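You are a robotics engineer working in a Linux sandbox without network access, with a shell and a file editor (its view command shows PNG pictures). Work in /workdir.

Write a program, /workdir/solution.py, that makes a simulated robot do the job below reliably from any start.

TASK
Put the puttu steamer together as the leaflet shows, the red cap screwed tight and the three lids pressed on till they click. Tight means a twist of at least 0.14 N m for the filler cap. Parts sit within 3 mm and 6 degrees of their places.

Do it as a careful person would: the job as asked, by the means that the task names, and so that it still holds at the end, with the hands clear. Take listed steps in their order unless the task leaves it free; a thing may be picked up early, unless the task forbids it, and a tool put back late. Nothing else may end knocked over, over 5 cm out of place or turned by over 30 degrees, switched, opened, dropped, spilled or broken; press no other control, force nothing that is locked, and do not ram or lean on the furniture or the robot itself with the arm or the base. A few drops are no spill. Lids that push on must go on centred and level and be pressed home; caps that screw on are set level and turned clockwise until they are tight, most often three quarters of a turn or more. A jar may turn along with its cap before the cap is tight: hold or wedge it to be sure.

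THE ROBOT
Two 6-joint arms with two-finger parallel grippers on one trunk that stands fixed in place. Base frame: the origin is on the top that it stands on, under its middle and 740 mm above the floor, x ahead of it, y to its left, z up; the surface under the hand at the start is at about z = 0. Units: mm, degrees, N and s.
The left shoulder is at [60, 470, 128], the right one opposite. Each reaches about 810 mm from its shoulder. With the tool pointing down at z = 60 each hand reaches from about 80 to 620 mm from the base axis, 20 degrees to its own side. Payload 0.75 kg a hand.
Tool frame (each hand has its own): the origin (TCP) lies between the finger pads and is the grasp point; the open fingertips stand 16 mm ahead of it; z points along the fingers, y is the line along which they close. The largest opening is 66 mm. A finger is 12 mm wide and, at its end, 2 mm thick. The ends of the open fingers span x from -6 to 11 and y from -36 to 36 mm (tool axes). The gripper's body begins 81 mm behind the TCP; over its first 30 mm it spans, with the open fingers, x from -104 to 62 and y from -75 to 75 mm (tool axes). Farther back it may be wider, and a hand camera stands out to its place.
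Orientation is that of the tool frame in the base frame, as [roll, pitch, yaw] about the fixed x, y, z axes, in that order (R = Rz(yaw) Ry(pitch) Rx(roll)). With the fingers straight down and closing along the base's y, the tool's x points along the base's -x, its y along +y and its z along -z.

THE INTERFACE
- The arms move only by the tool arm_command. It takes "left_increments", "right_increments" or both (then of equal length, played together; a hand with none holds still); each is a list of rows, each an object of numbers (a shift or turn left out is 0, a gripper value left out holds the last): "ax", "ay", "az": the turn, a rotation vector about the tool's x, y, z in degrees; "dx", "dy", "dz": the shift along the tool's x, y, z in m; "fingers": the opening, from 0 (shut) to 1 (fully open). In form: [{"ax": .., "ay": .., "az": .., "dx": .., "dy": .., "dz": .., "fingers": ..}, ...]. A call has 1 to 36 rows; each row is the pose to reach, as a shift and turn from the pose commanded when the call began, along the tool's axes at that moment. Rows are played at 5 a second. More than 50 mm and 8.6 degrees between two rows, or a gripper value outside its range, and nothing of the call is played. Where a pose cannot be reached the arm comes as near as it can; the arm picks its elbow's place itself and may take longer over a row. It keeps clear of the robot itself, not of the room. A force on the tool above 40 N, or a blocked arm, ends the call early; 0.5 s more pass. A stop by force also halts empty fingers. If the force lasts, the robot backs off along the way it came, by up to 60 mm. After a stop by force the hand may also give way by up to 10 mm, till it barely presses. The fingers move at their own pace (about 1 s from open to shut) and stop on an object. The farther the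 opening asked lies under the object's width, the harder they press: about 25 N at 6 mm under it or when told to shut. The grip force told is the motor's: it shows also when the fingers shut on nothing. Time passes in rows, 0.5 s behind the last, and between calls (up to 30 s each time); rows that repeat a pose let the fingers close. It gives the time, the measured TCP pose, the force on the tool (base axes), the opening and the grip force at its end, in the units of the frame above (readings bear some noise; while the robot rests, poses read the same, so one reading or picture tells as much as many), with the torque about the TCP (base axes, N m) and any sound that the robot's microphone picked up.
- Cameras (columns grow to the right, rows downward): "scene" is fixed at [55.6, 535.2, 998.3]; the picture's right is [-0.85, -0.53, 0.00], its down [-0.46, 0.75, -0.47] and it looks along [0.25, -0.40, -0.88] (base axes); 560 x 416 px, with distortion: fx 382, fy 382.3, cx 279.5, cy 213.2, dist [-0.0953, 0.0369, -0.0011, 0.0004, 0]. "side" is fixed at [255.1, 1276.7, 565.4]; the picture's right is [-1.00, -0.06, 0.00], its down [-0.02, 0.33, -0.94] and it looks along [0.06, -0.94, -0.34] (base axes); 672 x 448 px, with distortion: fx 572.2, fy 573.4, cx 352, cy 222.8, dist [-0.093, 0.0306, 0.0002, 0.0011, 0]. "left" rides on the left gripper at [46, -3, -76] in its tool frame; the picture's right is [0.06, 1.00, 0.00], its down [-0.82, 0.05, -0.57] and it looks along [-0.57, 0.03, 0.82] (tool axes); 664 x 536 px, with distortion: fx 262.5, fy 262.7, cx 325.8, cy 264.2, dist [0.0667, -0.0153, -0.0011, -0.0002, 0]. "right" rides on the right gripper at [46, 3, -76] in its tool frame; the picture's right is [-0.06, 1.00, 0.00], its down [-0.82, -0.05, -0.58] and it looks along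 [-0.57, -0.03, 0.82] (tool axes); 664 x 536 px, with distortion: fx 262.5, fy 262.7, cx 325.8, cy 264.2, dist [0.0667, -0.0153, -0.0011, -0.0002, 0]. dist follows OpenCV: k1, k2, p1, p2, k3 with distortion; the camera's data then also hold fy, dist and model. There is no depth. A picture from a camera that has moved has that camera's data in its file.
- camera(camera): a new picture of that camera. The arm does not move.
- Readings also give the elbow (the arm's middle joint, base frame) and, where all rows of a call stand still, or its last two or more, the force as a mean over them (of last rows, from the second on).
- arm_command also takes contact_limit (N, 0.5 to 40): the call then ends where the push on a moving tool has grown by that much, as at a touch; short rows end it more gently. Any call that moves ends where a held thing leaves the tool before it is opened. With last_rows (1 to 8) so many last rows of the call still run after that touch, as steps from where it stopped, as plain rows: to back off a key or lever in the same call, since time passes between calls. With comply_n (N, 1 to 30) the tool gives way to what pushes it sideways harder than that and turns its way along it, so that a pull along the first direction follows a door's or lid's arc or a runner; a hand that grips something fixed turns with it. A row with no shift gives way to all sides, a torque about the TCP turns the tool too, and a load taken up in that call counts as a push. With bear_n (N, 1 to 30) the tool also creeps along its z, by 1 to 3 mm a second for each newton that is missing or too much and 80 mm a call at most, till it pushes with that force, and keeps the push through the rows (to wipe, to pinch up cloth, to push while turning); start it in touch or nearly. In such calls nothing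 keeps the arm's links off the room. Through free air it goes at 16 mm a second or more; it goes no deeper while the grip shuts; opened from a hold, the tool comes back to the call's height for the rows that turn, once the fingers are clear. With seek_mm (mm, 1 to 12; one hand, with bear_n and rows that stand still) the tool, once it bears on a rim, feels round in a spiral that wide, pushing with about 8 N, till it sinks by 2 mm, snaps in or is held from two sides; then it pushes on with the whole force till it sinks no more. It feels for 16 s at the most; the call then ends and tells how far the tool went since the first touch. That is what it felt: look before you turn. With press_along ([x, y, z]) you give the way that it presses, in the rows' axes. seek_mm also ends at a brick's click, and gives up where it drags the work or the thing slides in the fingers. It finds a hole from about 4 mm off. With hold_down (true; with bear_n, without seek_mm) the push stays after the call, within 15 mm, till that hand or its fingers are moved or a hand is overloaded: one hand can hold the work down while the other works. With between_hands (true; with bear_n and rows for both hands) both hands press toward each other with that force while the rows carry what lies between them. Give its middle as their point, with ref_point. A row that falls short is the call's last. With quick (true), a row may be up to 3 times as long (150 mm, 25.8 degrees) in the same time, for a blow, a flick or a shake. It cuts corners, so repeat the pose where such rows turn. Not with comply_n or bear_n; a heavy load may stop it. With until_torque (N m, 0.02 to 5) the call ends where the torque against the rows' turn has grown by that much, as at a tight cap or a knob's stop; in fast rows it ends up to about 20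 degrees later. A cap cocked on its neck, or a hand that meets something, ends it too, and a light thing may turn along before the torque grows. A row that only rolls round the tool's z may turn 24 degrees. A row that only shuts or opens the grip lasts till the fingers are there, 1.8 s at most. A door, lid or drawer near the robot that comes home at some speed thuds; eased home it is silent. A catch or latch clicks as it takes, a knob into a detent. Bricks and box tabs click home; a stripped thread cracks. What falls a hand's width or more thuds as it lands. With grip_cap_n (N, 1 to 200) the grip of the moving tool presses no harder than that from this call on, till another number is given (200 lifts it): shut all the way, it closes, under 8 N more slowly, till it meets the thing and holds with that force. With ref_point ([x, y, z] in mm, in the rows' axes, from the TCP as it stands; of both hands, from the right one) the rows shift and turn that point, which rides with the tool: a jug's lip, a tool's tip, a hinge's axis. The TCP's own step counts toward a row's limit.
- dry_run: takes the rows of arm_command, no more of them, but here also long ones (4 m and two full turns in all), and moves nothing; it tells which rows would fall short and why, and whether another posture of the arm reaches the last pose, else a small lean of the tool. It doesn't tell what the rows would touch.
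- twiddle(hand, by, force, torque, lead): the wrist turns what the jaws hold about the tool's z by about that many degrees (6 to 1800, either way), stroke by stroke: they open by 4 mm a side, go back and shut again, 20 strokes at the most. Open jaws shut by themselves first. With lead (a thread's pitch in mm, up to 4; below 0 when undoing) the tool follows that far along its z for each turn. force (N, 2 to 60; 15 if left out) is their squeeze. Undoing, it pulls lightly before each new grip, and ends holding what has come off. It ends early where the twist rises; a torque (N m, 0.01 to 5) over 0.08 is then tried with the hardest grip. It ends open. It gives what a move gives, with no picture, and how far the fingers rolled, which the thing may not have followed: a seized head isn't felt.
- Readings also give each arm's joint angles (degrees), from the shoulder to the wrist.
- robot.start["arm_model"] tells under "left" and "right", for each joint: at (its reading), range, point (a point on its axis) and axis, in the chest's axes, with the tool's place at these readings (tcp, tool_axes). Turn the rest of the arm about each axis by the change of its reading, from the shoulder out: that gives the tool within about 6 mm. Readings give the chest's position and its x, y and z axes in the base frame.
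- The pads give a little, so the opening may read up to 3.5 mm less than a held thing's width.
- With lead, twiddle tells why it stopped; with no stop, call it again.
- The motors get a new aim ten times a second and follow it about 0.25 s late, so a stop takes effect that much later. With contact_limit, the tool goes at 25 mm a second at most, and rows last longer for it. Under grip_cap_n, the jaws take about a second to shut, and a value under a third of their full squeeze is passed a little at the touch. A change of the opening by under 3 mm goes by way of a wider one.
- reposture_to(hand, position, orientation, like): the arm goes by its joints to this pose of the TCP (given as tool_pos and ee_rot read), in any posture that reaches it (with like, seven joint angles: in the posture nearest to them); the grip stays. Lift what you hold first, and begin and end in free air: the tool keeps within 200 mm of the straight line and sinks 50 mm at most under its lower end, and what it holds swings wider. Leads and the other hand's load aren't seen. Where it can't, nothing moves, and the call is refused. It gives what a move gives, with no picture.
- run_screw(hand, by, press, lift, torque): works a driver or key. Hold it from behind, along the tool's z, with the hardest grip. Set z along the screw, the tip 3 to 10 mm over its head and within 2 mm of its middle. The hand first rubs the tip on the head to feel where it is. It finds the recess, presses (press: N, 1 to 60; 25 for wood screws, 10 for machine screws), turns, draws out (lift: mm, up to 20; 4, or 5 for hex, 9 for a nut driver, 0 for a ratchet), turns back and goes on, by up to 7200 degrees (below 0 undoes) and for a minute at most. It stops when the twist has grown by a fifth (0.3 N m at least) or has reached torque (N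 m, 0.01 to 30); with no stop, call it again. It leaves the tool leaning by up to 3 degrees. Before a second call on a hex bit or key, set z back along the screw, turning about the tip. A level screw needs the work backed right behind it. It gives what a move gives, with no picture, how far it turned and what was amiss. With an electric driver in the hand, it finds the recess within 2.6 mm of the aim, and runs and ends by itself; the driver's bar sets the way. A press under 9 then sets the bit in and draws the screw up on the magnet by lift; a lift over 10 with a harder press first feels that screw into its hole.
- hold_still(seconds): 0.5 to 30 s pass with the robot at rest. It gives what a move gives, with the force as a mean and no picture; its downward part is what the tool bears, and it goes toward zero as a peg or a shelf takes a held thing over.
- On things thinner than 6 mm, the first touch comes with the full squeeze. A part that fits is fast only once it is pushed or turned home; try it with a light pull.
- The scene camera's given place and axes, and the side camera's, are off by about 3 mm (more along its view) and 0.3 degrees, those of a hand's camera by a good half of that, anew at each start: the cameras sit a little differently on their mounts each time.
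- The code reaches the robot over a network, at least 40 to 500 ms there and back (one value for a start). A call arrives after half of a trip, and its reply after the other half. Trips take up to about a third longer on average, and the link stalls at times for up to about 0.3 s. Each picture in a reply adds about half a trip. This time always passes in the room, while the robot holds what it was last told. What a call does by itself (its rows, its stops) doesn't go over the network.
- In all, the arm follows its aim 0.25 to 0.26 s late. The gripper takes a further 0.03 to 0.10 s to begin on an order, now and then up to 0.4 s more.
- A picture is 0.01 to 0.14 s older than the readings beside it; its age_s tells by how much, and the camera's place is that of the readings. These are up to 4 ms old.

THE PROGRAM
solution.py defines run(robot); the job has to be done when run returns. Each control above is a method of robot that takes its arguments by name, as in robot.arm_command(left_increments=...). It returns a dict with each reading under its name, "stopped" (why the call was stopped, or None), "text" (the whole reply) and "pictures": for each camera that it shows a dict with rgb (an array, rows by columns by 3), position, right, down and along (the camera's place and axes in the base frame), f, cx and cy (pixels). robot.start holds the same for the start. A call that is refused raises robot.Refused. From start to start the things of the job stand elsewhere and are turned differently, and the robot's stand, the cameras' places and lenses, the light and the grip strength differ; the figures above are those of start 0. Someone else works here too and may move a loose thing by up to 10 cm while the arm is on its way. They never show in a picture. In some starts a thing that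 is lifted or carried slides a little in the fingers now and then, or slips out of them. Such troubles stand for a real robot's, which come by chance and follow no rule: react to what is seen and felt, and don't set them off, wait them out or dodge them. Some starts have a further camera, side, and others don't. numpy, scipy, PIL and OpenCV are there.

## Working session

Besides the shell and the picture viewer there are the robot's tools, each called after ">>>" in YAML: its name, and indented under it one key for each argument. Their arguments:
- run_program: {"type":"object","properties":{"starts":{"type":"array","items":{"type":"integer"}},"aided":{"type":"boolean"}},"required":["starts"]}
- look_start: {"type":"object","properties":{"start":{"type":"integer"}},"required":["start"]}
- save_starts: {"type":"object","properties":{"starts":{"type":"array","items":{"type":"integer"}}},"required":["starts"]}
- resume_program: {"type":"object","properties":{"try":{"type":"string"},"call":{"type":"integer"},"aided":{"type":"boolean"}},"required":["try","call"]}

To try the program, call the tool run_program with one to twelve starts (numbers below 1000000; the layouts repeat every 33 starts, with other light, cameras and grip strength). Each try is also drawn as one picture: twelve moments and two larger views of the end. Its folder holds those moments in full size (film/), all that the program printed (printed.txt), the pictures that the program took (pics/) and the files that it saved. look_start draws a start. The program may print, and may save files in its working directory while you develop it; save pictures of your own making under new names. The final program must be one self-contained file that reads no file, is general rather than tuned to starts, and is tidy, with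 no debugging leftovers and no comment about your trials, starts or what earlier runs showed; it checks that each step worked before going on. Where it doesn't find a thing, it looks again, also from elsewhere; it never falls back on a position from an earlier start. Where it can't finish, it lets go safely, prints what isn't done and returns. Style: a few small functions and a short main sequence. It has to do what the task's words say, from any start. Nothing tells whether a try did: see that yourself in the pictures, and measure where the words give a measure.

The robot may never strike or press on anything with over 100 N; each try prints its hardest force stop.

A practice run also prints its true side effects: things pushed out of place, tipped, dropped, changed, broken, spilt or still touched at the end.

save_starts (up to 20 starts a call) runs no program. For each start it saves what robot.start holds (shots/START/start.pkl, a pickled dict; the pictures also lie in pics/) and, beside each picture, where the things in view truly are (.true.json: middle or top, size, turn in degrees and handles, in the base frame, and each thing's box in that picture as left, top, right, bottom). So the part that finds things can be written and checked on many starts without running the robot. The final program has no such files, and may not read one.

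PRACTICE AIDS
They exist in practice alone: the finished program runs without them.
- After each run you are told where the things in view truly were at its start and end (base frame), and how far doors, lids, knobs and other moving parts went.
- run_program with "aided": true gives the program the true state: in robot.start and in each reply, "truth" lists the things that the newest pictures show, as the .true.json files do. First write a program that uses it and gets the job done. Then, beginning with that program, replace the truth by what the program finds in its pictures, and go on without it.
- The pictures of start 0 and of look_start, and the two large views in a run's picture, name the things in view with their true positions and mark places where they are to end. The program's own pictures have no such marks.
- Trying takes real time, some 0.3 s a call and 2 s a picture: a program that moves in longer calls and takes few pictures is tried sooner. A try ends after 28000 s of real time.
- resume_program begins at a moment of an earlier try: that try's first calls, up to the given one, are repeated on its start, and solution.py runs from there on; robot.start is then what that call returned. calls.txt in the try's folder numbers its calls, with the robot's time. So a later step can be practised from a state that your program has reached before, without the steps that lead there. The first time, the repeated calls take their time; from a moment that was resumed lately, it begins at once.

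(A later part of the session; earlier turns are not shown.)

```bash
cd /workdir; cat src/a_arm.py src/b_sight.py
```

```text
"""Puts the puttu steamer together: cap, tubes, sieves, coir grips, lids.

Lengths are in mm, angles in radians. A pose is a 4 x 4 matrix; a part's own frame has its
origin in the middle of its foot and z along its axis.
"""
import copy
import itertools
from collections import Counter
from contextlib import suppress
from dataclasses import dataclass
from functools import cached_property

import cv2
import numpy as np
from scipy import ndimage
from scipy.optimize import least_squares
from scipy.spatial.transform import Rotation

DEG = np.pi / 180
UP = np.array([0., 0., 1.])
inv = np.linalg.inv
norm = np.linalg.norm
rng = np.random.default_rng(0)


class Trouble(Exception):
    """A step did not work out."""


# ---------------------------------------------------------------- geometry

def shift(x=0., y=0., z=0.):
    x, y, z = np.broadcast_arrays(x, y, z)
    pose = np.tile(np.eye(4), x.shape + (1, 1))
    pose[..., :3, 3] = np.stack([x, y, z], -1)
    return pose


def turn(axis, angle):
    i, j = {'x': (1, 2), 'y': (2, 0), 'z': (0, 1)}[axis]
    pose = np.tile(np.eye(4), np.shape(angle) + (1, 1))
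    pose[..., i, i] = pose[..., j, j] = np.cos(angle)
    pose[..., j, i], pose[..., i, j] = np.sin(angle), -np.sin(angle)
    return pose


def twist(step):
    """The pose of a shift and a rotation vector."""
    pose = shift(*step[:3])
    pose[:3, :3] = Rotation.from_rotvec(step[3:6]).as_matrix()
    return pose


def untwist(pose):
    return np.r_[pose[:3, 3], Rotation.from_matrix(pose[:3, :3]).as_rotvec()]


def apply(pose, points):
    return points @ np.swapaxes(pose[..., :3, :3], -1, -2) + pose[..., None, :3, 3]


def unit(v):
    return v / (norm(v, axis=-1, keepdims=True) + 1e-12)


def leaning(heading, lean):
    """The tool pointing down, then leant towards a heading; its fingers close level."""
    return turn('z', heading) @ turn('y', np.pi - np.asarray(lean))


def between(start, end, fractions):
    """Poses on the straight way from start to end."""
    step = untwist(inv(start) @ end)
    return np.array([start @ twist(step * f) for f in fractions])


def eased(steps):
    """Fractions of a way that begin and end gently; none of them exceeds 1 / steps."""
    count = int(np.ceil(steps)) + 3
    speed = np.minimum(1, (np.minimum(np.arange(count), np.arange(count)[::-1]) + .5) / 3)
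    return np.cumsum(speed) / speed.sum()


# ---------------------------------------------------------------- the arms

UPPER_ARM, ELBOW_OFFSET, FOREARM, HAND = 300., 59.6, 300., 199.7
JOINT_LOW = np.array([-170, -80, 20, -170, 12, -170]) * DEG
JOINT_HIGH = np.array([170, 68, 160, 170, 122, 170]) * DEG
JOINT_PLAY = np.array([.24, .36, .33, .08, .08, .24]) * DEG
JOINT_STIFFNESS = np.array([43, 265, 227, 10.4, 37, 10.4])
FULL_OPENING = 66.


def chain(shoulder, q):
    """Frames of the elbow, the wrist and the tool for joint angles q."""
    q = np.moveaxis(np.asarray(q), -1, 0)
    elbow = shift(*shoulder) @ turn('z', q[0]) @ turn('y', q[1]) @ shift(ELBOW_OFFSET, 0, UPPER_ARM)
    wrist = elbow @ turn('y', q[2]) @ shift(z=FOREARM)
    return elbow, wrist, wrist @ turn('z', q[3]) @ turn('y', q[4]) @ shift(z=HAND) @ turn('z', q[5])


def solve_joints(shoulder, tool):
    """Joint angles for tool poses, elbow up; NaN beyond the arm's length."""
    wrist = tool[..., :3, 3] - HAND * tool[..., :3, 2] - shoulder
    out, span = np.hypot(wrist[..., 0], wrist[..., 1]), norm(wrist, axis=-1)
    upper, bend = np.hypot(UPPER_ARM, ELBOW_OFFSET), np.arctan2(ELBOW_OFFSET, UPPER_ARM)
    with np.errstate(invalid='ignore'):
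        lift = np.arccos((span ** 2 + upper ** 2 - FOREARM ** 2) / (2 * span * upper))
        fold = np.arccos((span ** 2 - upper ** 2 - FOREARM ** 2) / (2 * upper * FOREARM))
    q1, q2, q3 = np.arctan2(wrist[..., 1], wrist[..., 0]), np.arctan2(out, wrist[..., 2]) - lift - bend, fold + bend
    m = turn('y', -q2 - q3) @ turn('z', -q1) @ tool
    return np.stack([q1, q2, q3, np.arctan2(m[..., 1, 2], m[..., 0, 2]), np.arccos(np.clip(m[..., 2, 2], -1, 1)),
                     np.arctan2(m[..., 2, 1], -m[..., 2, 0])], -1)


def within_limits(q, margin=0.):
    return ((q > JOINT_LOW + margin) & (q < JOINT_HIGH - margin)).all(-1)


def sag(q):
    """How far the soft joints hang from their command under the arm's weight."""
    upper, fore = np.sin(q[..., 1] + .2), np.sin(q[..., 1] + q[..., 2])
    zero = 0 * fore
    return np.stack([zero, .8 * upper + .55 * fore, .65 * fore, zero, zero, zero], -1) * DEG


def bend(q, push):
    """How far the joints give when the tool pushes straight down with so many newtons."""
    heights = chain((0, 0, 0), q + np.r_[np.zeros((1, 6)), np.eye(6) * 1e-3])[2][:, 2, 3]
    return -push * (heights[1:] - heights[0]) / JOINT_STIFFNESS


class Arm:
    """One arm: its readings, its calibration and moves that allow for sag and friction."""

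    def __init__(self, robot, side):
        self.robot, self.side = robot, side
        self.shoulder = np.add(robot.start['arm_model'][side]['point'][1], robot.start['chest position'])
        self.errors = np.zeros(15)      # joint offsets, the camera on its mount, the arm's base
        self.play = np.zeros(6)         # how far each joint trails its command through friction
        self.load, self.view, self.table_tints, self.clicked = None, None, [], False
        self.read(robot.start)
        picture = robot.start['pictures'][side]
        self.mount = inv(self.reading) @ camera_pose(picture)

    def read(self, reply):
        self.reply = reply
        self.reading = shift(*reply[self.side + '_tool_pos'])
        self.reading[:3, :3] = Rotation.from_euler('xyz', reply[self.side + '_ee_rot'], degrees=True).as_matrix()
        self.motors = solve_joints(self.shoulder, self.reading)
        if np.isnan(self.motors).any():
            sign = -1 if self.side == 'left' else 1
            self.motors = np.delete(reply[self.side + '_joint angles'], 2) * [sign, 1, 1, sign, 1, sign] * DEG
        self.opening = reply[self.side + '_opening']
        self.force, self.torque = np.array(reply[self.side + '_ft_force']), np.array(reply[self.side + '_ft_torque'])

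    @property
    def base(self):
        return self.shoulder + self.errors[12:]

    @property
    def joints(self):
        return self.motors + self.errors[:6]

    @property
    def tool(self):
        return chain(self.base, self.joints)[2]

    def solve(self, tool):
        return solve_joints(self.base, tool)

    def send(self, poses, opening=None, **options):
        """Plays poses given from the commanded pose, along its axes; tells whether the torque asked for came."""
        rows = [dict(zip(('dx', 'dy', 'dz', 'ax', 'ay', 'az'), map(float, untwist(p) / [1e3, 1e3, 1e3, DEG, DEG, DEG])))
                for p in poses]
        if opening is not None:
            rows = [dict(row, fingers=float(np.clip(opening / FULL_OPENING, 0, 1))) for row in rows]
        self.read(self.robot.arm_command(**{self.side + '_increments': rows}, **options))
        self.clicked |= 'heard: snap' in self.reply['text']
        stopped = self.reply['stopped']
        if stopped:
            self.play = np.zeros(6)
        if self.load and self.opening < self.load.width - 5:
            self.load = None
            raise Trouble('a part has slipped from the fingers')
        if stopped and not options:
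            raise Trouble(stopped)
        return bool(stopped)

    def follow(self, path, opening=None, push=None, **options):
        """Follows a path of joint angles; tells whether the torque asked for came.

        With push the tool is in touch with something, and pushes down on it with so many newtons.
        What it then falls short by is taken back in its next move.
        """
        if np.isnan(path).any():
            raise Trouble('a pose lies out of reach')
        for piece in np.array_split(path, int(np.ceil(len(path) / 35))):
            before = last = self.motors
            friction, aims = np.clip(self.play, -JOINT_PLAY, JOINT_PLAY), []
            for row, q in enumerate(piece - self.errors[:6], 1):
                moving = np.abs(q - last) > .015 * DEG
                friction = friction if push else np.where(moving, np.sign(q - last) * JOINT_PLAY, friction)
                last = np.where(moving, q, last)
                play = friction + bend(last, push or 0) + (self.play - np.clip(self.play, -JOINT_PLAY, JOINT_PLAY)
                                                           - bend(before, push or 0)) * max(1 - row / min(len(piece), 4), 0)
                aims.append(last + play - sag(last))
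            start = chain(self.shoulder, before + self.play - sag(before))[2]
            if self.send(inv(start) @ chain(self.shoulder, aims + aims[-1:])[2], opening, **options):
                return True
            self.play = play + last - self.motors
            if push is None:
                self.play = np.clip(self.play, -JOINT_PLAY, JOINT_PLAY)

    def swing(self, goal, opening=None):
        """Goes to a posture with all joints in step."""
        if np.isnan(goal).any():
            raise Trouble('a pose lies out of reach')
        way = np.linspace(self.joints, goal, 30)
        tools = chain(self.base, way)[2]
        steps = np.abs([untwist(inv(a) @ b) for a, b in zip(tools, tools[1:])])
        rows = 29 * max(norm(steps[:, :3], axis=1).max() / 38, norm(steps[:, 3:], axis=1).max() / (7 * DEG))
        self.follow(way[0] + eased(rows)[:, None] * (goal - way[0]), opening)

    def glide(self, goal, step=20., opening=None, push=None):
        """Goes straight to a tool pose, by at most step mm in a row."""
        way = untwist(inv(self.tool) @ goal)
        rows = max(norm(way[:3]) / step, norm(way[3:]) / (step * DEG / 4))
        path = self.solve(between(self.tool, goal, eased(rows) if rows > .5 else [.5, 1]))
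        self.follow(path, opening, push)

    def draw_back(self, goal):
        """Goes straight towards a tool pose, as far as the arm reaches."""
        path = self.solve(between(self.tool, goal, eased(norm(goal[:3, 3] - self.tool[:3, 3]) / 9)))
        reached = np.cumprod(~np.isnan(path).any(1)) > 0
        if reached.any():
            self.follow(path[reached])

    def press(self, push):
        """Pushes down where it is; with no push, it only stops pressing."""
        self.follow(np.tile(self.joints, (4, 1)), push=push)

    def fingers(self, opening):
        self.send([np.eye(4)] * 2, opening)


def camera_pose(picture):
    u, _, v = np.linalg.svd(np.stack([picture['right'], picture['down'], picture['along']], 1))
    pose = shift(*picture['position'])
    pose[:3, :3] = u @ v
    return pose
# ---------------------------------------------------------------- pictures

FINGER_OUTLINE = np.array([(-1.5, 0, 14.5), (7.2, 0, 16.5), (7.2, 2, 16.5), (28, 17, -42), (31, 23, -53), (31, 40, -60),
                           (0, 60, -75), (-30, 6, -70), (-26, 5.5, -54)])


class View:
    """A picture of a hand's camera, without its lens distortion."""

    def __init__(self, arm, picture):
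        self.arm, self.opening, self.carried = arm, arm.opening, []
        motors = solve_joints(arm.shoulder, camera_pose(picture) @ inv(arm.mount))
        self.motors = arm.motors if np.isnan(motors).any() else motors
        self.lens = np.array([[picture['f'], 0, picture['cx']], [0, picture['fy'], picture['cy']], [0, 0, 1]])
        size = picture['rgb'].shape[1::-1]
        maps = cv2.initUndistortRectifyMap(self.lens, np.array(picture['dist']), None, self.lens, size, cv2.CV_32F)
        self.rgb = cv2.remap(picture['rgb'], *maps, cv2.INTER_CUBIC, borderMode=cv2.BORDER_REPLICATE)
        self.free = (maps[0] > 2) & (maps[0] < size[0] - 3) & (maps[1] > 2) & (maps[1] < size[1] - 3)
        self.place()
        self.free &= ~self.fingers()

    def place(self):
        """Works out the camera's pose with the arm's present calibration."""
        self.tool = chain(self.arm.base, self.motors + self.arm.errors[:6])[2]
        self.pose = self.tool @ self.arm.mount @ twist(self.arm.errors[6:12])

    def imagined(self, tool):
        """The view's geometry as it would be with the tool at another pose."""
        view, move = copy.copy(self), tool @ inv(self.tool)
        view.tool, view.pose, view.carried = tool, move @ self.pose, [Part(p.shape, move @ p.pose) for p in self.carried]
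        return view

    def shows(self, points, parts):
        """Which points are in the picture, and hidden neither by the hand nor by these parts."""
        shown = sample(self.free, self.project(points)) > .9
        for part in (*self.carried, *parts):
            shown[shown] = ~hidden(points[shown], self.pose[:3, 3], part)
        return shown

    def project(self, points):
        seen = (points - self.pose[:3, 3]) @ self.pose[:3, :3] @ self.lens.T
        return seen[..., :2] / np.maximum(seen[..., 2:], 1e-3)

    def rays(self, pixels):
        return np.c_[pixels, np.ones(len(pixels))] @ inv(self.lens).T @ self.pose[:3, :3].T

    def fingers(self):
        """Where the hand's own fingers are in the picture."""
        mask = np.zeros(self.free.shape, np.uint8)
        for side in (1, -1):
            corners = self.project(apply(self.tool, (FINGER_OUTLINE + [0, self.opening / 2, 0]) * [1, side, 1]))
            cv2.fillPoly(mask, [np.int32(corners)], 1)
        return cv2.dilate(mask, np.ones((9, 9))) > 0

    @cached_property
    def slopes(self):
        """How the colours change to the right and downward; dark regions count for more."""
        level = cv2.GaussianBlur(np.log(np.float32(self.rgb) + 30) * 100, (0, 0), .8)
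        return np.int16(cv2.Sobel(level, -1, 1, 0) * 1.25), np.int16(cv2.Sobel(level, -1, 0, 1) * 1.25)

    @cached_property
    def edge_distance(self):
        """For eight directions, the distance to the nearest edge that runs so, in quarter pixels."""
        edges = cv2.Canny(*self.slopes, 22, 45, L2gradient=True) > 0
        right, down = np.float32(self.slopes)
        facing = np.arctan2((2 * right * down).sum(-1), (right ** 2 - down ** 2).sum(-1)) * 4 / np.pi
        others = [~edges | ~self.free | (np.abs((facing - k + 4) % 8 - 4) > .85) for k in range(8)]
        return np.uint8([np.minimum(cv2.distanceTransform(np.uint8(o), cv2.DIST_L2, 3) * 4, 255) for o in others])

    def tints(self):
        """Redness and blueness as against the table's, and brightness."""
        smooth = cv2.GaussianBlur(self.rgb.astype(np.float32), (0, 0), 1) + 2
        red, blue = np.log(smooth[..., 0] / smooth[..., 1]), np.log(smooth[..., 2] / smooth[..., 1])
        table = (red < -.06) & (blue < -.05) & (smooth[..., 1] > 50)
        if table.mean() > .05:
            self.arm.table_tints.append((np.median(red[table]), np.median(blue[table])))
        usual = np.median(self.arm.table_tints or [(-.17, -.16)], 0)
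        return red - usual[0], blue - usual[1], smooth.max(-1)

    def ground(self):
        """Masks of the green table and of the brown boards."""
        red, blue, bright = self.tints()
        green = (np.hypot(red, blue) < .09) & (bright > 45)
        brown = (red > .24) & (red < .62) & (blue > -.12) & (blue < .15) & (bright > 25)
        return [cv2.morphologyEx(np.uint8(mask & self.free), cv2.MORPH_OPEN, np.ones((5, 5))) for mask in (green, brown)]

    def classes(self):
        """Masks of where the picture shows anything, bare ground, red and coir."""
        red, blue, _ = self.tints()
        return np.uint8(np.dstack([self.free, np.maximum(*self.ground()), red > .7, (red > .28) & (blue < -.17)]) * self.free[..., None])


def sample(image, pixels):
    """An image's values at pixels, in the shape in which these come."""
    flat = np.float32(pixels).reshape(-1, 2)
    flat = np.r_[flat, np.zeros((-len(flat) % 1000, 2), np.float32)].reshape(-1, 1000, 2)
    values = cv2.remap(image if image.dtype == np.int16 else np.float32(image), np.clip(flat, -9, 9999), None, cv2.INTER_LINEAR)
    return np.float32(values).reshape((-1,) + image.shape[2:])[:pixels.size // 2].reshape(pixels.shape[:-1] + image.shape[2:])


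# ---------------------------------------------------------------- calibration on the two boards

GRID_STEP = 3.
GRID = np.stack(np.meshgrid(np.arange(-120, 800, GRID_STEP), np.arange(-800, 800, GRID_STEP), 0., indexing='ij'), -1)[:, :, 0]
BOARD_HALF, BOARD_TOP = 150., 12.
ERROR_SPREAD = np.r_[np.array([.8, .8, .8, 2, 2, 2]) * DEG, [2] * 3, [.2 * DEG] * 3, [3, 3, 1]]


def board_outline(view):
    """Pixels where a board meets the table."""
    green, brown = view.ground()
    rgb = np.float32(view.rgb)
    balance = np.exp(-np.median(view.arm.table_tints or [(-.17, -.16)], 0)[0] - .17)
    greenness = cv2.GaussianBlur(rgb[..., 1] - rgb[..., 0] * balance, (0, 0), 1.3)
    slope = np.stack(np.gradient(greenness)[::-1], -1)
    steep = norm(slope, axis=-1)
    near = cv2.dilate(green, np.ones((11, 11))) & cv2.dilate(brown, np.ones((11, 11)))
    pixels = np.argwhere(near & (steep > 2.5))[:, ::-1]
    if not len(pixels):
        return np.zeros((0, 2))
    across = unit(sample(slope, pixels))
    profile = sample(steep, pixels + np.arange(-3, 4)[:, None, None] * across)
    good = (profile.argmax(0) == 3) & (sample(green, pixels + 7 * across) > .5) & (sample(brown, pixels - 7 * across) > .5)
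    before, peak, after = profile[2:5, good]
    return (pixels[good] + across[good] * (.5 * (before - after) / (before - 2 * peak + after))[:, None])[::5]


def off_outline(view, pixels, boards):
    """How many pixels each point lies outside the nearest board's outline."""
    rays, misses = view.rays(pixels), []
    for x, y, yaw, stretch in boards:
        frame = shift(x, y) @ turn('z', yaw)
        eye, ray = (inv(frame) @ view.pose)[:3, 3], rays @ frame[:3, :3]
        edges = []
        for height, inset in ((.3, 2.3), (BOARD_TOP - .3, .3)):
            drop = eye[2] - height
            depth = drop / np.maximum(-ray[:, 2:], 1e-3)
            way = depth * ray[:, :2]
            outside = np.abs(eye[:2] + way) - (BOARD_HALF - inset + np.array([stretch, -stretch]))
            outside = outside * drop / np.hypot(drop, way) / depth * view.lens[0, 0]
            edges.append(outside.max(1))
        misses.append(np.min(edges, 0))
    return np.min(misses, 0)


def rough_boards(views):
    """Middle, turn and stretch of the two boards, from uncalibrated views."""
    green, brown = sum(np.array([sample(mask, view.project(GRID)) for mask in view.ground()]) for view in views)
    labels, count = ndimage.label(ndimage.binary_opening(brown > green, np.ones((7, 7))))
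    boards = []
    for label in np.argsort(-np.bincount(labels.ravel())[1:])[:2] + 1:
        middle, _, angle = cv2.minAreaRect(np.float32(GRID[labels == label][:, :2]))
        boards.append([*middle, angle * DEG, 0])
    if len(boards) < 2:
        raise Trouble('the boards are not to be seen')
    return np.array(boards)


def calibrate(arms, views):
    """Fits the errors of both arms so that all views agree on the boards, and gives these."""
    outlines = [board_outline(view) for view in views]

    def misfit(values):
        for arm, errors in zip(arms, values[:30].reshape(2, 15)):
            arm.errors = errors * ERROR_SPREAD
        for view in views:
            view.place()
        return np.concatenate([off_outline(view, pixels, values[30:].reshape(2, 4)) for view, pixels in zip(views, outlines)])

    def cost(values, scale):
        miss = misfit(values) / scale
        return np.r_[np.sign(miss) * np.sqrt(np.log1p(miss ** 2)) * .4, values[:30], values[33::4] / 5]

    values = np.r_[np.concatenate([arm.errors / ERROR_SPREAD for arm in arms]), rough_boards(views).ravel()]
    for scale in (12, 5, 2, 1):
        values = least_squares(cost, values, args=(scale,), x_scale='jac', max_nfev=12).x
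    if np.median(np.abs(misfit(values))) > 1:
        raise Trouble('the views do not agree')
    return values[30:].reshape(2, 4)
```

```bash
cd /workdir; cat src/c_parts.py src/d_bench.py
```

```text
# ---------------------------------------------------------------- the parts

@dataclass(eq=False)
class Shape:
    """A part's form: upright hollow cylinders, and the circles at which it shows an edge."""
    name: str
    solids: list        # inner and outer radius, foot, top, x, y
    rings: list = ()    # radius, height, x, y
    sides: list = ()    # radius, foot and top of the stretches whose silhouettes show
    rests: list = ()    # the ways in which it can rest: tilt in degrees, height of its middle

    def __post_init__(self):
        self.solids = np.array([tuple(solid) + (0, 0)[len(solid) - 4:] for solid in self.solids], float)
        self.rings = [tuple(ring) + (0, 0)[len(ring) - 2:] for ring in self.rings]
        self.radius, self.height = self.solids[:, 1].max(), self.solids[:, 3].max()

    def resting(self, spot, rest, yaw=0.):
        return Part(self, shift(*spot + rest[1] * UP) @ turn('z', yaw) @ turn('y', rest[0] * DEG) @ shift(z=-self.height / 2))


@dataclass(eq=False)
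class Part:
    shape: Shape
    pose: np.ndarray

    @property
    def middle(self):
        return self.pose[:3, 3] + self.pose[:3, 2] * self.shape.height / 2

    @property
    def tilt(self):
        return np.arccos(np.clip(self.pose[2, 2], -1, 1))

    @cached_property
    def seats(self):
        return [Seat(shape, self, at) for shape, at in SEATS.get(self.shape, ())]

    @property
    def riders(self):
        """All that has been put on or into it."""
        return [rider for seat in self.seats if seat.part for rider in (seat.part, *seat.part.riders)]

    def move(self, pose):
        for rider in self.riders:
            rider.pose = pose @ inv(self.pose) @ rider.pose
        self.pose = pose


@dataclass(eq=False)
class Seat:
    """Where a part belongs: on a base, over a point of it."""
    shape: Shape
    base: Part
    at: tuple
    part: Part = None
    fast: bool = False      # the part has clicked on or is screwed tight

    @property
    def home(self):
        if not self.part or self.shape in (CAP, LID):
            return self.fast
        low = self.offset(self.part.pose)[2] < HANDLING[self.shape].seat + 5
        return self.shape is SIEVE or low and (self.shape is COIR or self.part.tilt < 4.5 * DEG)

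    def pose(self, height):
        return self.base.pose @ shift(*self.at, height)

    def offset(self, pose):
        """Where the foot of a part with this pose is, in the seat's frame."""
        return (inv(self.pose(0)) @ pose)[:3, 3]


POT_TOP = 82.
NOZZLES = [(52 * np.cos(a), 52 * np.sin(a)) for a in np.array([90, 210, 330]) * DEG]
POT = Shape('pot', [(0, 99.5, 0, 60), (0, 90, 60, 80), (0, 8.5, 80, 93.7)]
            + [(0, r, 80, top, *at) for at in NOZZLES for r, top in ((21.5, 97), (19.3, 99.7))],
            [(91, 81), (8.8, 94), (6.8, 94)] + [(r, 100, *at) for at in NOZZLES for r in (4.85, 19.6)])
CAP = Shape('cap', [(9.6, 14.7, .3, 18.2), (0, 14, 15, 18.8)], [(14.3, 19), (14.95, .3), (9.4, 0)], [(15.05, 1, 17)],
            [(0, 9.5), (30, 15), (90, 15), (180, 9.5)])
TUBE = Shape('tube', [(23.5, 25, 0, 124.8), (25, 28.7, 33.2, 35.8)],
             [(23.3, 0), (25.3, .2), (29, 36), (25.25, 36), (23.3, 125), (24.75, 125)], [(25.3, 0, 32), (25.3, 37, 123)],
             [(0, 62.5), (92, 28), (180, 62.5)])
SIEVE = Shape('sieve', [(0, 21.3, 0, 1.3), (0, 1.3, 1.3, 76), (0, 5.4, 76, 87.8)],
              [(21.55, 1.5), (5.75, 76), (5.4, 88)], [(1.55, 2, 75), (5.75, 76, 88)], [(0, 44), (100, 13)])
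COIR = Shape('coir grip', [(26.4, 29.8, 2, 39.6), (27.5, 29, 0, 2)], [(26.15, 3), (30.1, 2), (26.15, 40), (30.1, 39.6)],
             [(30.1, 1, 39)], [(0, 20), (17, 27.5), (90, 30)])
LID = Shape('lid', [(0, 28.4, 0, 13.6), (0, 8, 13.6, 30.8)], [(29, .4), (28.6, 13.8), (8.4, 15), (8, 31)],
            [(28.85, 0, 13), (8.55, 15, 31)], [(0, 15.5), (17, 23), (90, 29), (140, 17), (180, 15.5)])
SEATS = {POT: [(CAP, (0, 0))] + [(TUBE, at) for at in NOZZLES], TUBE: [(shape, (0, 0)) for shape in (SIEVE, COIR, LID)]}
WANTED = {CAP: 1, TUBE: 3, SIEVE: 3, COIR: 3, LID: 3}       # in the leaflet's order


def hidden(points, eye, part):
    """Which points the part hides from the eye."""
    frame = inv(part.pose)
    start = apply(frame, points)[:, None]
    way = apply(frame, eye[None]) - start + 1e-6
    inner, outer, foot, top = part.shape.solids[:, :4].T
    off, flat = start[..., :2] - part.shape.solids[:, 4:], (way[..., :2] ** 2).sum(-1)
    nearest = -(off * way[..., :2]).sum(-1) / flat
    enter, leave = np.clip(np.sort([(foot - start[..., 2]) / way[..., 2], (top - start[..., 2]) / way[..., 2]], 0), 0, 1)

    def within(radius):
        half = np.sqrt(np.maximum(nearest ** 2 - ((off ** 2).sum(-1) - radius ** 2) / flat, 0))
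        return np.maximum(np.minimum(nearest + half, leave) - np.maximum(nearest - half, enter), 0)

    return (within(outer) - within(inner)).sum(1) * norm(way[:, 0], axis=1) > .2


def outline(part, view, others=(), spacing=3.):
    """Points on those edges of a part that a view shows, and the directions across them in it."""
    eye = (inv(part.pose) @ view.pose)[:3, 3]
    points, tangents = [], []
    for radius, height, x, y in part.shape.rings:
        angles = np.linspace(0, 2 * np.pi, int((18 + 3 * radius) / spacing * 2), endpoint=False)
        points.append(np.c_[x + radius * np.cos(angles), y + radius * np.sin(angles), height + 0 * angles])
        tangents.append(np.c_[-np.sin(angles), np.cos(angles), 0 * angles])
    for (radius, foot, top), side in itertools.product(part.shape.sides, (1, -1)):
        if norm(eye[:2]) > radius:
            angle = np.arctan2(eye[1], eye[0]) + side * np.arccos(radius / norm(eye[:2]))
            heights = np.arange(foot + 2, top - 1, spacing)[:, None]
            points.append([radius * np.cos(angle), radius * np.sin(angle), 0] + heights * UP)
            tangents.append(UP + 0 * heights)
    points, tangents = apply(part.pose, np.concatenate(points)), np.concatenate(tangents) @ part.pose[:3, :3].T
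    shown = view.shows(points, (part, *others))
    along = unit(view.project(points[shown] + .1 * tangents[shown]) - view.project(points[shown]))
    return points[shown], along[:, ::-1] * [1, -1]


def linearised(part, view, others, frame, spread):
    """The outline's pixels, their normals, and how they move as the part moves within its spread."""
    points, normals = outline(part, view, others)
    pixels = view.project(points)
    moves = [view.project(apply(frame @ twist(step * .01) @ inv(frame), points)) - pixels for step in np.diag(spread)]
    return pixels, normals, np.array(moves) * 100


def edge_fit(view, pixels, normals, blur):
    """From 0 to 1 for each pixel: how near it is to an edge that runs the right way."""
    height, width = view.free.shape
    facing = np.int32(np.round(np.arctan2(normals[:, 1], normals[:, 0]) * 8 / np.pi)) % 8
    u, v = np.int32(np.clip(pixels[..., 0] + .5, 0, width - 1)), np.int32(np.clip(pixels[..., 1] + .5, 0, height - 1))
    return np.float32(1 / (1 + (np.arange(256) / 4 / blur) ** 2))[view.edge_distance[facing, v, u]]


def edge_offsets(view, pixels, normals, reach=3):
    """How far along its normal each pixel lies from the nearest clear edge; NaN where there is none."""
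    steps = np.arange(-reach - 1, reach + 1.1, .5)
    places = pixels + steps[:, None, None] * normals
    right, down = (sample(slope, places) for slope in view.slopes)
    steep = norm(right * normals[:, :1] + down * normals[:, 1:], axis=-1)
    peaks = (steep[1:-1] > steep[:-2]) & (steep[1:-1] >= steep[2:]) & (steep[1:-1] > 35)
    best = (peaks * np.sqrt(steep[1:-1]) / (1 + (steps[1:-1, None] / 1.5) ** 2)).argmax(0) + 1
    before, peak, after = (steep[best + k, np.arange(len(pixels))] for k in (-1, 0, 1))
    found = peaks.any(0)
    return np.where(found, steps[best] + .25 * (before - after) / np.where(found, before - 2 * peak + after, 1), np.nan)


def fit(part, views, frame, spread, others=()):
    """Moves a part onto the edges that the views show; gives it and the share of its outline that is there.

    spread tells how far it may plausibly be shifted along and turned about the axes of frame.
    """
    def moved(values):
        return Part(part.shape, frame @ twist(values * spread) @ inv(frame) @ part.pose)

    def linear(values):
        here = frame @ twist(values * spread)
        return [(view, *linearised(moved(values), view, others, here, spread)) for view in views]

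    values, width = np.zeros(6), 1.
    for _ in range(2):
        seen = linear(values)
        count = sum(len(pixels) for _, pixels, _, _ in seen)
        if count < 15:
            return part, 0.
        sway = np.sqrt(sum(((moves * normals).sum(-1) ** 2).sum(1) for _, _, normals, moves in seen) / count)
        trials, spot = np.zeros((1, 6)), norm(sway) * width
        while spot > .5:
            scatter = rng.normal(size=(1200, 6)) * np.minimum(width, spot / (sway + 1e-9) / 1.5)
            trials = np.r_[trials, trials[rng.integers(len(trials), size=1200)] + scatter]
            score = sum(edge_fit(view, pixels + np.tensordot(trials, moves, 1), normals, max(1, spot / 5)).sum(1)
                        for view, pixels, normals, moves in seen) / count
            trials, spot = trials[np.argsort(.004 * ((values + trials) ** 2).sum(1) - score)[:12]], spot / 2.5
        values, width = values + trials[0], .25
    for _ in range(4):
        seen = linear(values)
        offsets = np.concatenate([edge_offsets(view, pixels, normals) for view, pixels, normals, _ in seen if len(pixels)] or [[]])
        found = ~np.isnan(offsets)
        slopes = np.concatenate([(moves * normals).sum(-1).T for _, _, normals, moves in seen])[found]
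        weighted = slopes.T / (1 + (offsets[found] / .7) ** 2) * min(1, 80 * len(views) / max(len(offsets), 1))
        values = values + np.linalg.solve(weighted @ slopes + np.eye(6), weighted @ offsets[found] - values)
    return moved(values), (np.abs(offsets[found]) < 1.2).sum() / max(len(offsets), 30)
# ---------------------------------------------------------------- the bench and the ways across it

PARK = np.array([0, -22, 90, 0, 112, 0]) * DEG
SURVEY = np.array([(1, -42, 111, -28, 92, -126), (5, 12, 64, -15, 88, -138), (-13, 22, 46, -33, 105, -106),
                   (-57, 21, 44, -32, 103, -116), (-41, 20, 41, -2, 110, 13), (-72, -10, 86, 31, 115, 75),
                   (-72, 2, 71, 20, 79, 145), (-14, -30, 102, 26, 102, 107), (-3, -20, 88, 15, 112, 92),
                   (-4, 20, 42, 8, 109, 142)]) * DEG
STAND = Part(Shape('stand', [(0, 55, 0, 110), (0, 40, 110, 900, -20, 0)]
                   + [(0, r, 0, h, x, y) for y in (470, -470) for x, r, h in ((60, 112, 25), (60, 80, 170), (-50, 85, 40))]), np.eye(4))
KEEP_OUT = Part(Shape('keep out', [(0, 63, 0, 90)] + [(0, r, 0, h, 60, y) for y in (470, -470) for r, h in ((120, 100), (102, 130))]), np.eye(4))
HANDLES = Shape('handles', [(0, 21, 52, 68, x, y) for x in (111, -111) for y in (15, -15)])
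PARKED_HAND = Shape('parked hand', [(0, 50, 315, 700), (0, 110, 410, 700), (0, 70, 380, 700, -140, 0)])
SPREAD_UNITS = np.array([1, 1, 1, DEG, DEG, DEG])
IN_HAND, SLID = np.array([[1.5, 1, 1.5, .7, 1.2, .7], [6, 1, 6, 1.5, 10, 1.5]]) * SPREAD_UNITS
CHANCE, LIKELY, SURE = .4, .56, .65     # shares of an outline that meet edges
LEAFLET_HEIGHT, LEAFLET_SLANT = 265., 30 * DEG


def hand_spheres(opening):
    """Spheres in the tool frame that enclose the hand: x, y, z, radius."""
    fingers = [(x, side * (opening / 2 + y), 16 - back, .04 * back) for back in (0, 8, 17, 28, 41, 55, 70) for side in (1, -1)
               for x in (7.2 + .37 * back, -1.5 - .37 * back) for y in (.08 * back, 3 + .29 * back)]
    carriages = [(x, side * (opening / 2 + 20), -74, 22) for x in (-12, 12) for side in (1, -1)]
    rail = [(x, y, -99, 24) for x in (-20, 12) for y in (-57, -20, 20, 57)]
    return np.array(fingers + carriages + rail + [(51, 0, -88, 17), (-80, 0, -116, 33), (-45, 0, -130, 28),
                                                  (0, 0, -150, 38), (0, 0, -200, 42)])


def part_spheres(part):
    """Small spheres on a part's skin."""
    angles = np.arange(8) * np.pi / 4
    points = [(radius * np.cos(a), radius * np.sin(a), z) for _, radius, foot, top, _, _ in part.shape.solids
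              for z in np.arange(foot, top + 1, (top - foot) / np.ceil((top - foot) / 25)) for a in angles[:1 + 7 * (radius > 3)]]
    return np.c_[apply(part.pose, np.array(points)), np.zeros(len(points))]


def riding_spheres(arm, opening=0):
    """Spheres round the hand and what it holds."""
    return np.concatenate([hand_spheres(max(arm.opening, opening))] + ([arm.load.spheres] if arm.load else []))


def distance_to(part, points):
    x, y, z = np.float32(inv(part.pose)[:3, :3] @ (points - part.pose[:3, 3]).T)
    _, radius, foot, top, at_x, at_y = np.float32(part.shape.solids.T[..., None])
    radial, axial = np.sqrt((x - at_x) ** 2 + (y - at_y) ** 2) - radius, np.maximum(foot - z, z - top)
    outside = np.sqrt(np.maximum(radial, 0) ** 2 + np.maximum(axial, 0) ** 2)
    return (outside + np.minimum(np.maximum(radial, axial), 0)).min(0)


@dataclass(eq=False)
class Load:
    """A part in the fingers, with its pose in the tool frame: as it was gripped, and as it was last seen."""
    part: Part
    width: float
    gripped: np.ndarray
    pose: np.ndarray
    origin: np.ndarray      # where the tool was when it gripped
    seen: bool = True

    @property
    def spheres(self):
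        return part_spheres(Part(self.part.shape, self.pose))


class Bench:
    """The two arms and all that is known of the table before them."""

    def __init__(self, robot):
        self.robot = robot
        self.arms = [Arm(robot, 'left'), Arm(robot, 'right')]
        self.boards, self.pot, self.parts = None, None, []
        self.tries = Counter()      # grips that were begun and did not work out

    @property
    def seats(self):
        """The seats there are so far, in the leaflet's order."""
        seats = [seat for part in (self.pot, *self.pot.riders) for seat in part.seats]
        return sorted(seats, key=lambda seat: list(WANTED).index(seat.shape))

    @property
    def missing(self):
        found = [part.shape for part in self.parts]
        return [shape for shape, count in WANTED.items() if found.count(shape) < count]

    def loose(self, shape):
        return [part for part in self.parts if part.shape is shape and part not in self.pot.riders]

    def look(self, arm):
        """A new view; it also tells how a held part now sits in the fingers."""
        view = arm.view = View(arm, self.robot.camera(camera=arm.side)['pictures'][arm.side])
        arm.motors, load = view.motors, arm.load
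        if load:
            start = Part(load.part.shape, view.tool @ load.gripped)
            (part, score), (slid, slid_score) = (fit(start, [view], view.tool, s, self.beside(start)) for s in (IN_HAND, SLID))
            if slid_score > max(score + .15, LIKELY):
                dbg('SLID', score, slid_score)
                part, score, load.gripped = slid, slid_score, inv(view.tool) @ slid.pose
            dbg('held', view, part, score, untwist(inv(view.tool) @ part.pose @ inv(load.pose)))
            if score > CHANCE:
                load.pose = inv(view.tool) @ part.pose
            elif load.seen:
                load.seen = False
                raise Trouble(f'the {part.shape.name} has shifted in the fingers')
            view.carried = [Part(part.shape, view.tool @ load.pose)]
        return view

    def beside(self, part):
        return [other for other in self.parts if other is not part and norm(other.middle - part.middle) < 220]

    def locate(self, part, views, doubt, tilt=None, least=.45, yaw=3):
        """Corrects a part's pose, which is in doubt by so many mm, from views; gives how well they show it, or 0."""
        start, frame = Part(part.shape, part.pose), shift(*part.middle)
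        if tilt is None:
            tilt = min(1.5 * doubt, 5) if part.tilt > 6 * DEG else 2 if part.shape in (TUBE, SIEVE) else .2
        if tilt < 1:
            start.pose = frame @ turn('z', np.arctan2(part.pose[1, 0], part.pose[0, 0])) @ shift(z=-part.shape.height / 2)
        yaw = max(doubt / 2, yaw) if part.shape is POT or part.tilt > 45 * DEG else 0
        found, score = fit(start, views, frame, SPREAD_UNITS * [doubt, doubt, 1.8, tilt, tilt, yaw], self.beside(part))
        dbg('locate', views[-1], found, score, untwist(inv(frame) @ found.pose @ inv(part.pose) @ frame))
        if score > least:
            part.move(found.pose)
        return score * (score > least)

    def survey(self, arm):
        """Views of this arm's half of the table, from high above it; later ones are taken from other places."""
        views, side = [], np.sign(arm.shoulder[1])
        aside = rng.uniform([-8, 0, 0, -6, -5, -22], [0, 0, 0, 6, 5, 22], SURVEY.shape) * DEG * (arm.view is not None)
        for posture in (SURVEY + aside) * [side, 1, 1, side, 1, side]:
            if not self.pot or self.gaps(arm, posture[None], riding_spheres(arm)).min() > 25:
                self.travel(arm, posture)
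                views.append(self.look(arm))
        self.park(arm)
        return views

    def park(self, arm):
        if np.abs(arm.joints - PARK).max() > 8 * DEG:
            self.travel(arm, PARK)

    def on_board(self, points):
        """How far points lie beside the nearest board; negative on it."""
        gaps = []
        for x, y, yaw, stretch in self.boards:
            local = np.abs(apply(inv(shift(x, y) @ turn('z', yaw)), points))
            gaps.append(np.maximum(local[..., 0] - stretch, local[..., 1] + stretch) - BOARD_HALF)
        return np.min(gaps, 0)

    def ground(self, points):
        """The points of the table, a board or the pot's top that lie under these."""
        heights = (self.on_board(points) < 0) * BOARD_TOP
        if self.pot:
            heights[norm(points[..., :2] - self.pot.pose[:2, 3], axis=-1) < 88] = POT_TOP
        return points * [1, 1, 0] + heights[..., None] * UP

    def shares(self, views, height):
        """For each grid cell, at a height above it: the shares of views in which it is bare, covered, red and coir."""
        cells, total = self.ground(GRID) + height * UP, 0
        for view in views:
            way = cells - view.pose[:3, 3]
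            steep = np.clip(2 + norm(way[..., :2], axis=-1, keepdims=True) / way[..., 2:], 0, 1)
            total = total + sample(view.classes(), view.project(cells)) * steep
        seen, bare, red, coir = np.moveaxis(total, -1, 0)
        return np.array([bare, seen - bare, red, coir]) / (seen + .3)

    def measure_room(self, views):
        """Finds the table's edges, at two of which stand walls, and the leaflet."""
        bare = self.shares(views, 0)[0] > .25
        xs, ys = GRID[:, 0, 0], GRID[0, :, 1]
        self.near, self.far = xs[bare.mean(1) > .25][[0, -1]]
        self.right, self.left = ys[bare.mean(0) > .25][[0, -1]]
        runs, _ = ndimage.label((bare[np.abs(xs - self.far + 100) < 90].mean(0) < .4) & (ys > self.right) & (ys < self.left))
        covered = runs == np.bincount(runs[runs > 0]).argmax()
        fronts = [xs[column & (xs < self.far - 185)].max(initial=0) for column in bare.T[covered]]
        self.leaflet = np.percentile(fronts, 75) - 5, ys[covered].mean(), np.ptp(ys[covered]) / 2 + 8

    def distances(self, points, skip=()):
        """How far points are from the nearest obstacle."""
        flat = points.reshape(-1, 3)
        x, y, z = flat.T
        front, middle, half = self.leaflet
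        leaflet = np.max([(front - x) * np.cos(LEAFLET_SLANT) + z * np.sin(LEAFLET_SLANT), np.abs(y - middle) - half,
                          z - LEAFLET_HEIGHT], 0)
        gaps = np.min([z, self.far - x, y - self.right, leaflet, np.maximum(self.on_board(flat), z - BOARD_TOP),
                       distance_to(STAND, flat)], 0)
        parts = [part for part in self.parts if part not in skip]
        for part in parts + [Part(HANDLES, p.pose) for p in parts if p.shape is POT]:
            at, reach = part.middle, part.shape.radius + part.shape.height / 2 + 100
            near = np.flatnonzero((x - at[0]) ** 2 + (y - at[1]) ** 2 + (z - at[2]) ** 2 < reach ** 2)
            gaps[near] = np.minimum(gaps[near], distance_to(part, flat[near]))
        return gaps.reshape(points.shape[:-1])

    def gaps(self, arm, postures, spheres, skip=()):
        """For each posture, the room around the arm's links and around spheres that ride with the tool."""
        elbow, wrist, tool = chain(arm.base, postures)
        points = np.concatenate([apply(tool, spheres[:, :3]), apply(elbow, np.array([[-ELBOW_OFFSET, 0, 0]])),
                                 apply(wrist, np.outer([0, -75, -150, -225], UP))], -2)
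        parked = Part(PARKED_HAND, shift(*chain(arm.shoulder * [1, -1, 1], PARK)[2][:2, 3]))
        gaps = self.distances(points, skip)
        for zone in (parked, KEEP_OUT):
            gaps = np.minimum(gaps, distance_to(zone, points.reshape(-1, 3)).reshape(gaps.shape))
        return gaps - np.r_[spheres[:, 3], 52, 42, 42, 42, 42]

    def travel(self, arm, goal, opening=None):
        """Takes the arm and what it holds to a posture, round all that is in the way."""
        if not self.pot or np.isnan(goal).any():
            return arm.swing(goal)
        for other in self.arms:
            if other is not arm and goal is not PARK:
                self.park(other)
        spheres = riding_spheres(arm, opening or 0)
        start, ends = arm.joints, self.gaps(arm, np.array([arm.joints, goal]), spheres)
        cruise = 200 + (.6 * arm.load.part.shape.height if arm.load else 0)

        def margin(stops):
            """1 if a route has all the room that is wanted, 0 if it has just the least that will do."""
            way = np.concatenate([np.linspace(a, b, 4 + int(np.abs(b - a).max() / (2 * DEG))) for a, b in zip(stops, stops[1:])])
            tools = chain(arm.base, way)[2][:, :3, 3]
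            apart = norm(tools[:, None] - tools[[0, -1]], axis=-1)
            wanted, least = np.minimum((ends - 3 + .2 * apart[..., None]).min(1), 25), np.minimum(ends.min(0) - 8, 2)
            high = np.minimum(tools[[0, -1], 2] - 10 + .5 * apart, cruise).min(1)
            return min(((self.gaps(arm, way, spheres) - least) / (wanted - least)).min(), 1 + (tools[:, 2] - high).min() / 100)

        def raised(posture):
            lifts = rng.uniform([0, -30, -30, 0, -15, 0], [0, 0, 15, 0, 25, 0], (40, 6)) * DEG * rng.uniform(.3, 1.5, (40, 1))
            return [q for q in posture + lifts if within_limits(q)] or [posture]

        routes = [[start, goal]] + [[start, q, goal] for at in (0, .5, 1) for q in raised(start + at * (goal - start))]
        routes += [[start, a, b, goal] for _ in range(3) for a, b in zip(raised(start), raised(goal))]
        routes += [[start, a, PARK, b, goal] for a, b in zip(raised(start), raised(goal))]
        routes.sort(key=lambda stops: norm(np.diff(stops, axis=0), axis=1).sum() + .1 * len(stops))
        route = next((stops for stops in routes if margin(stops) > 1), None) or max(routes, key=margin)
        if margin(route) < 0 and goal is not PARK:
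            raise Trouble('there is no free way')
        for posture in route[1:]:
            arm.swing(posture, opening)
```

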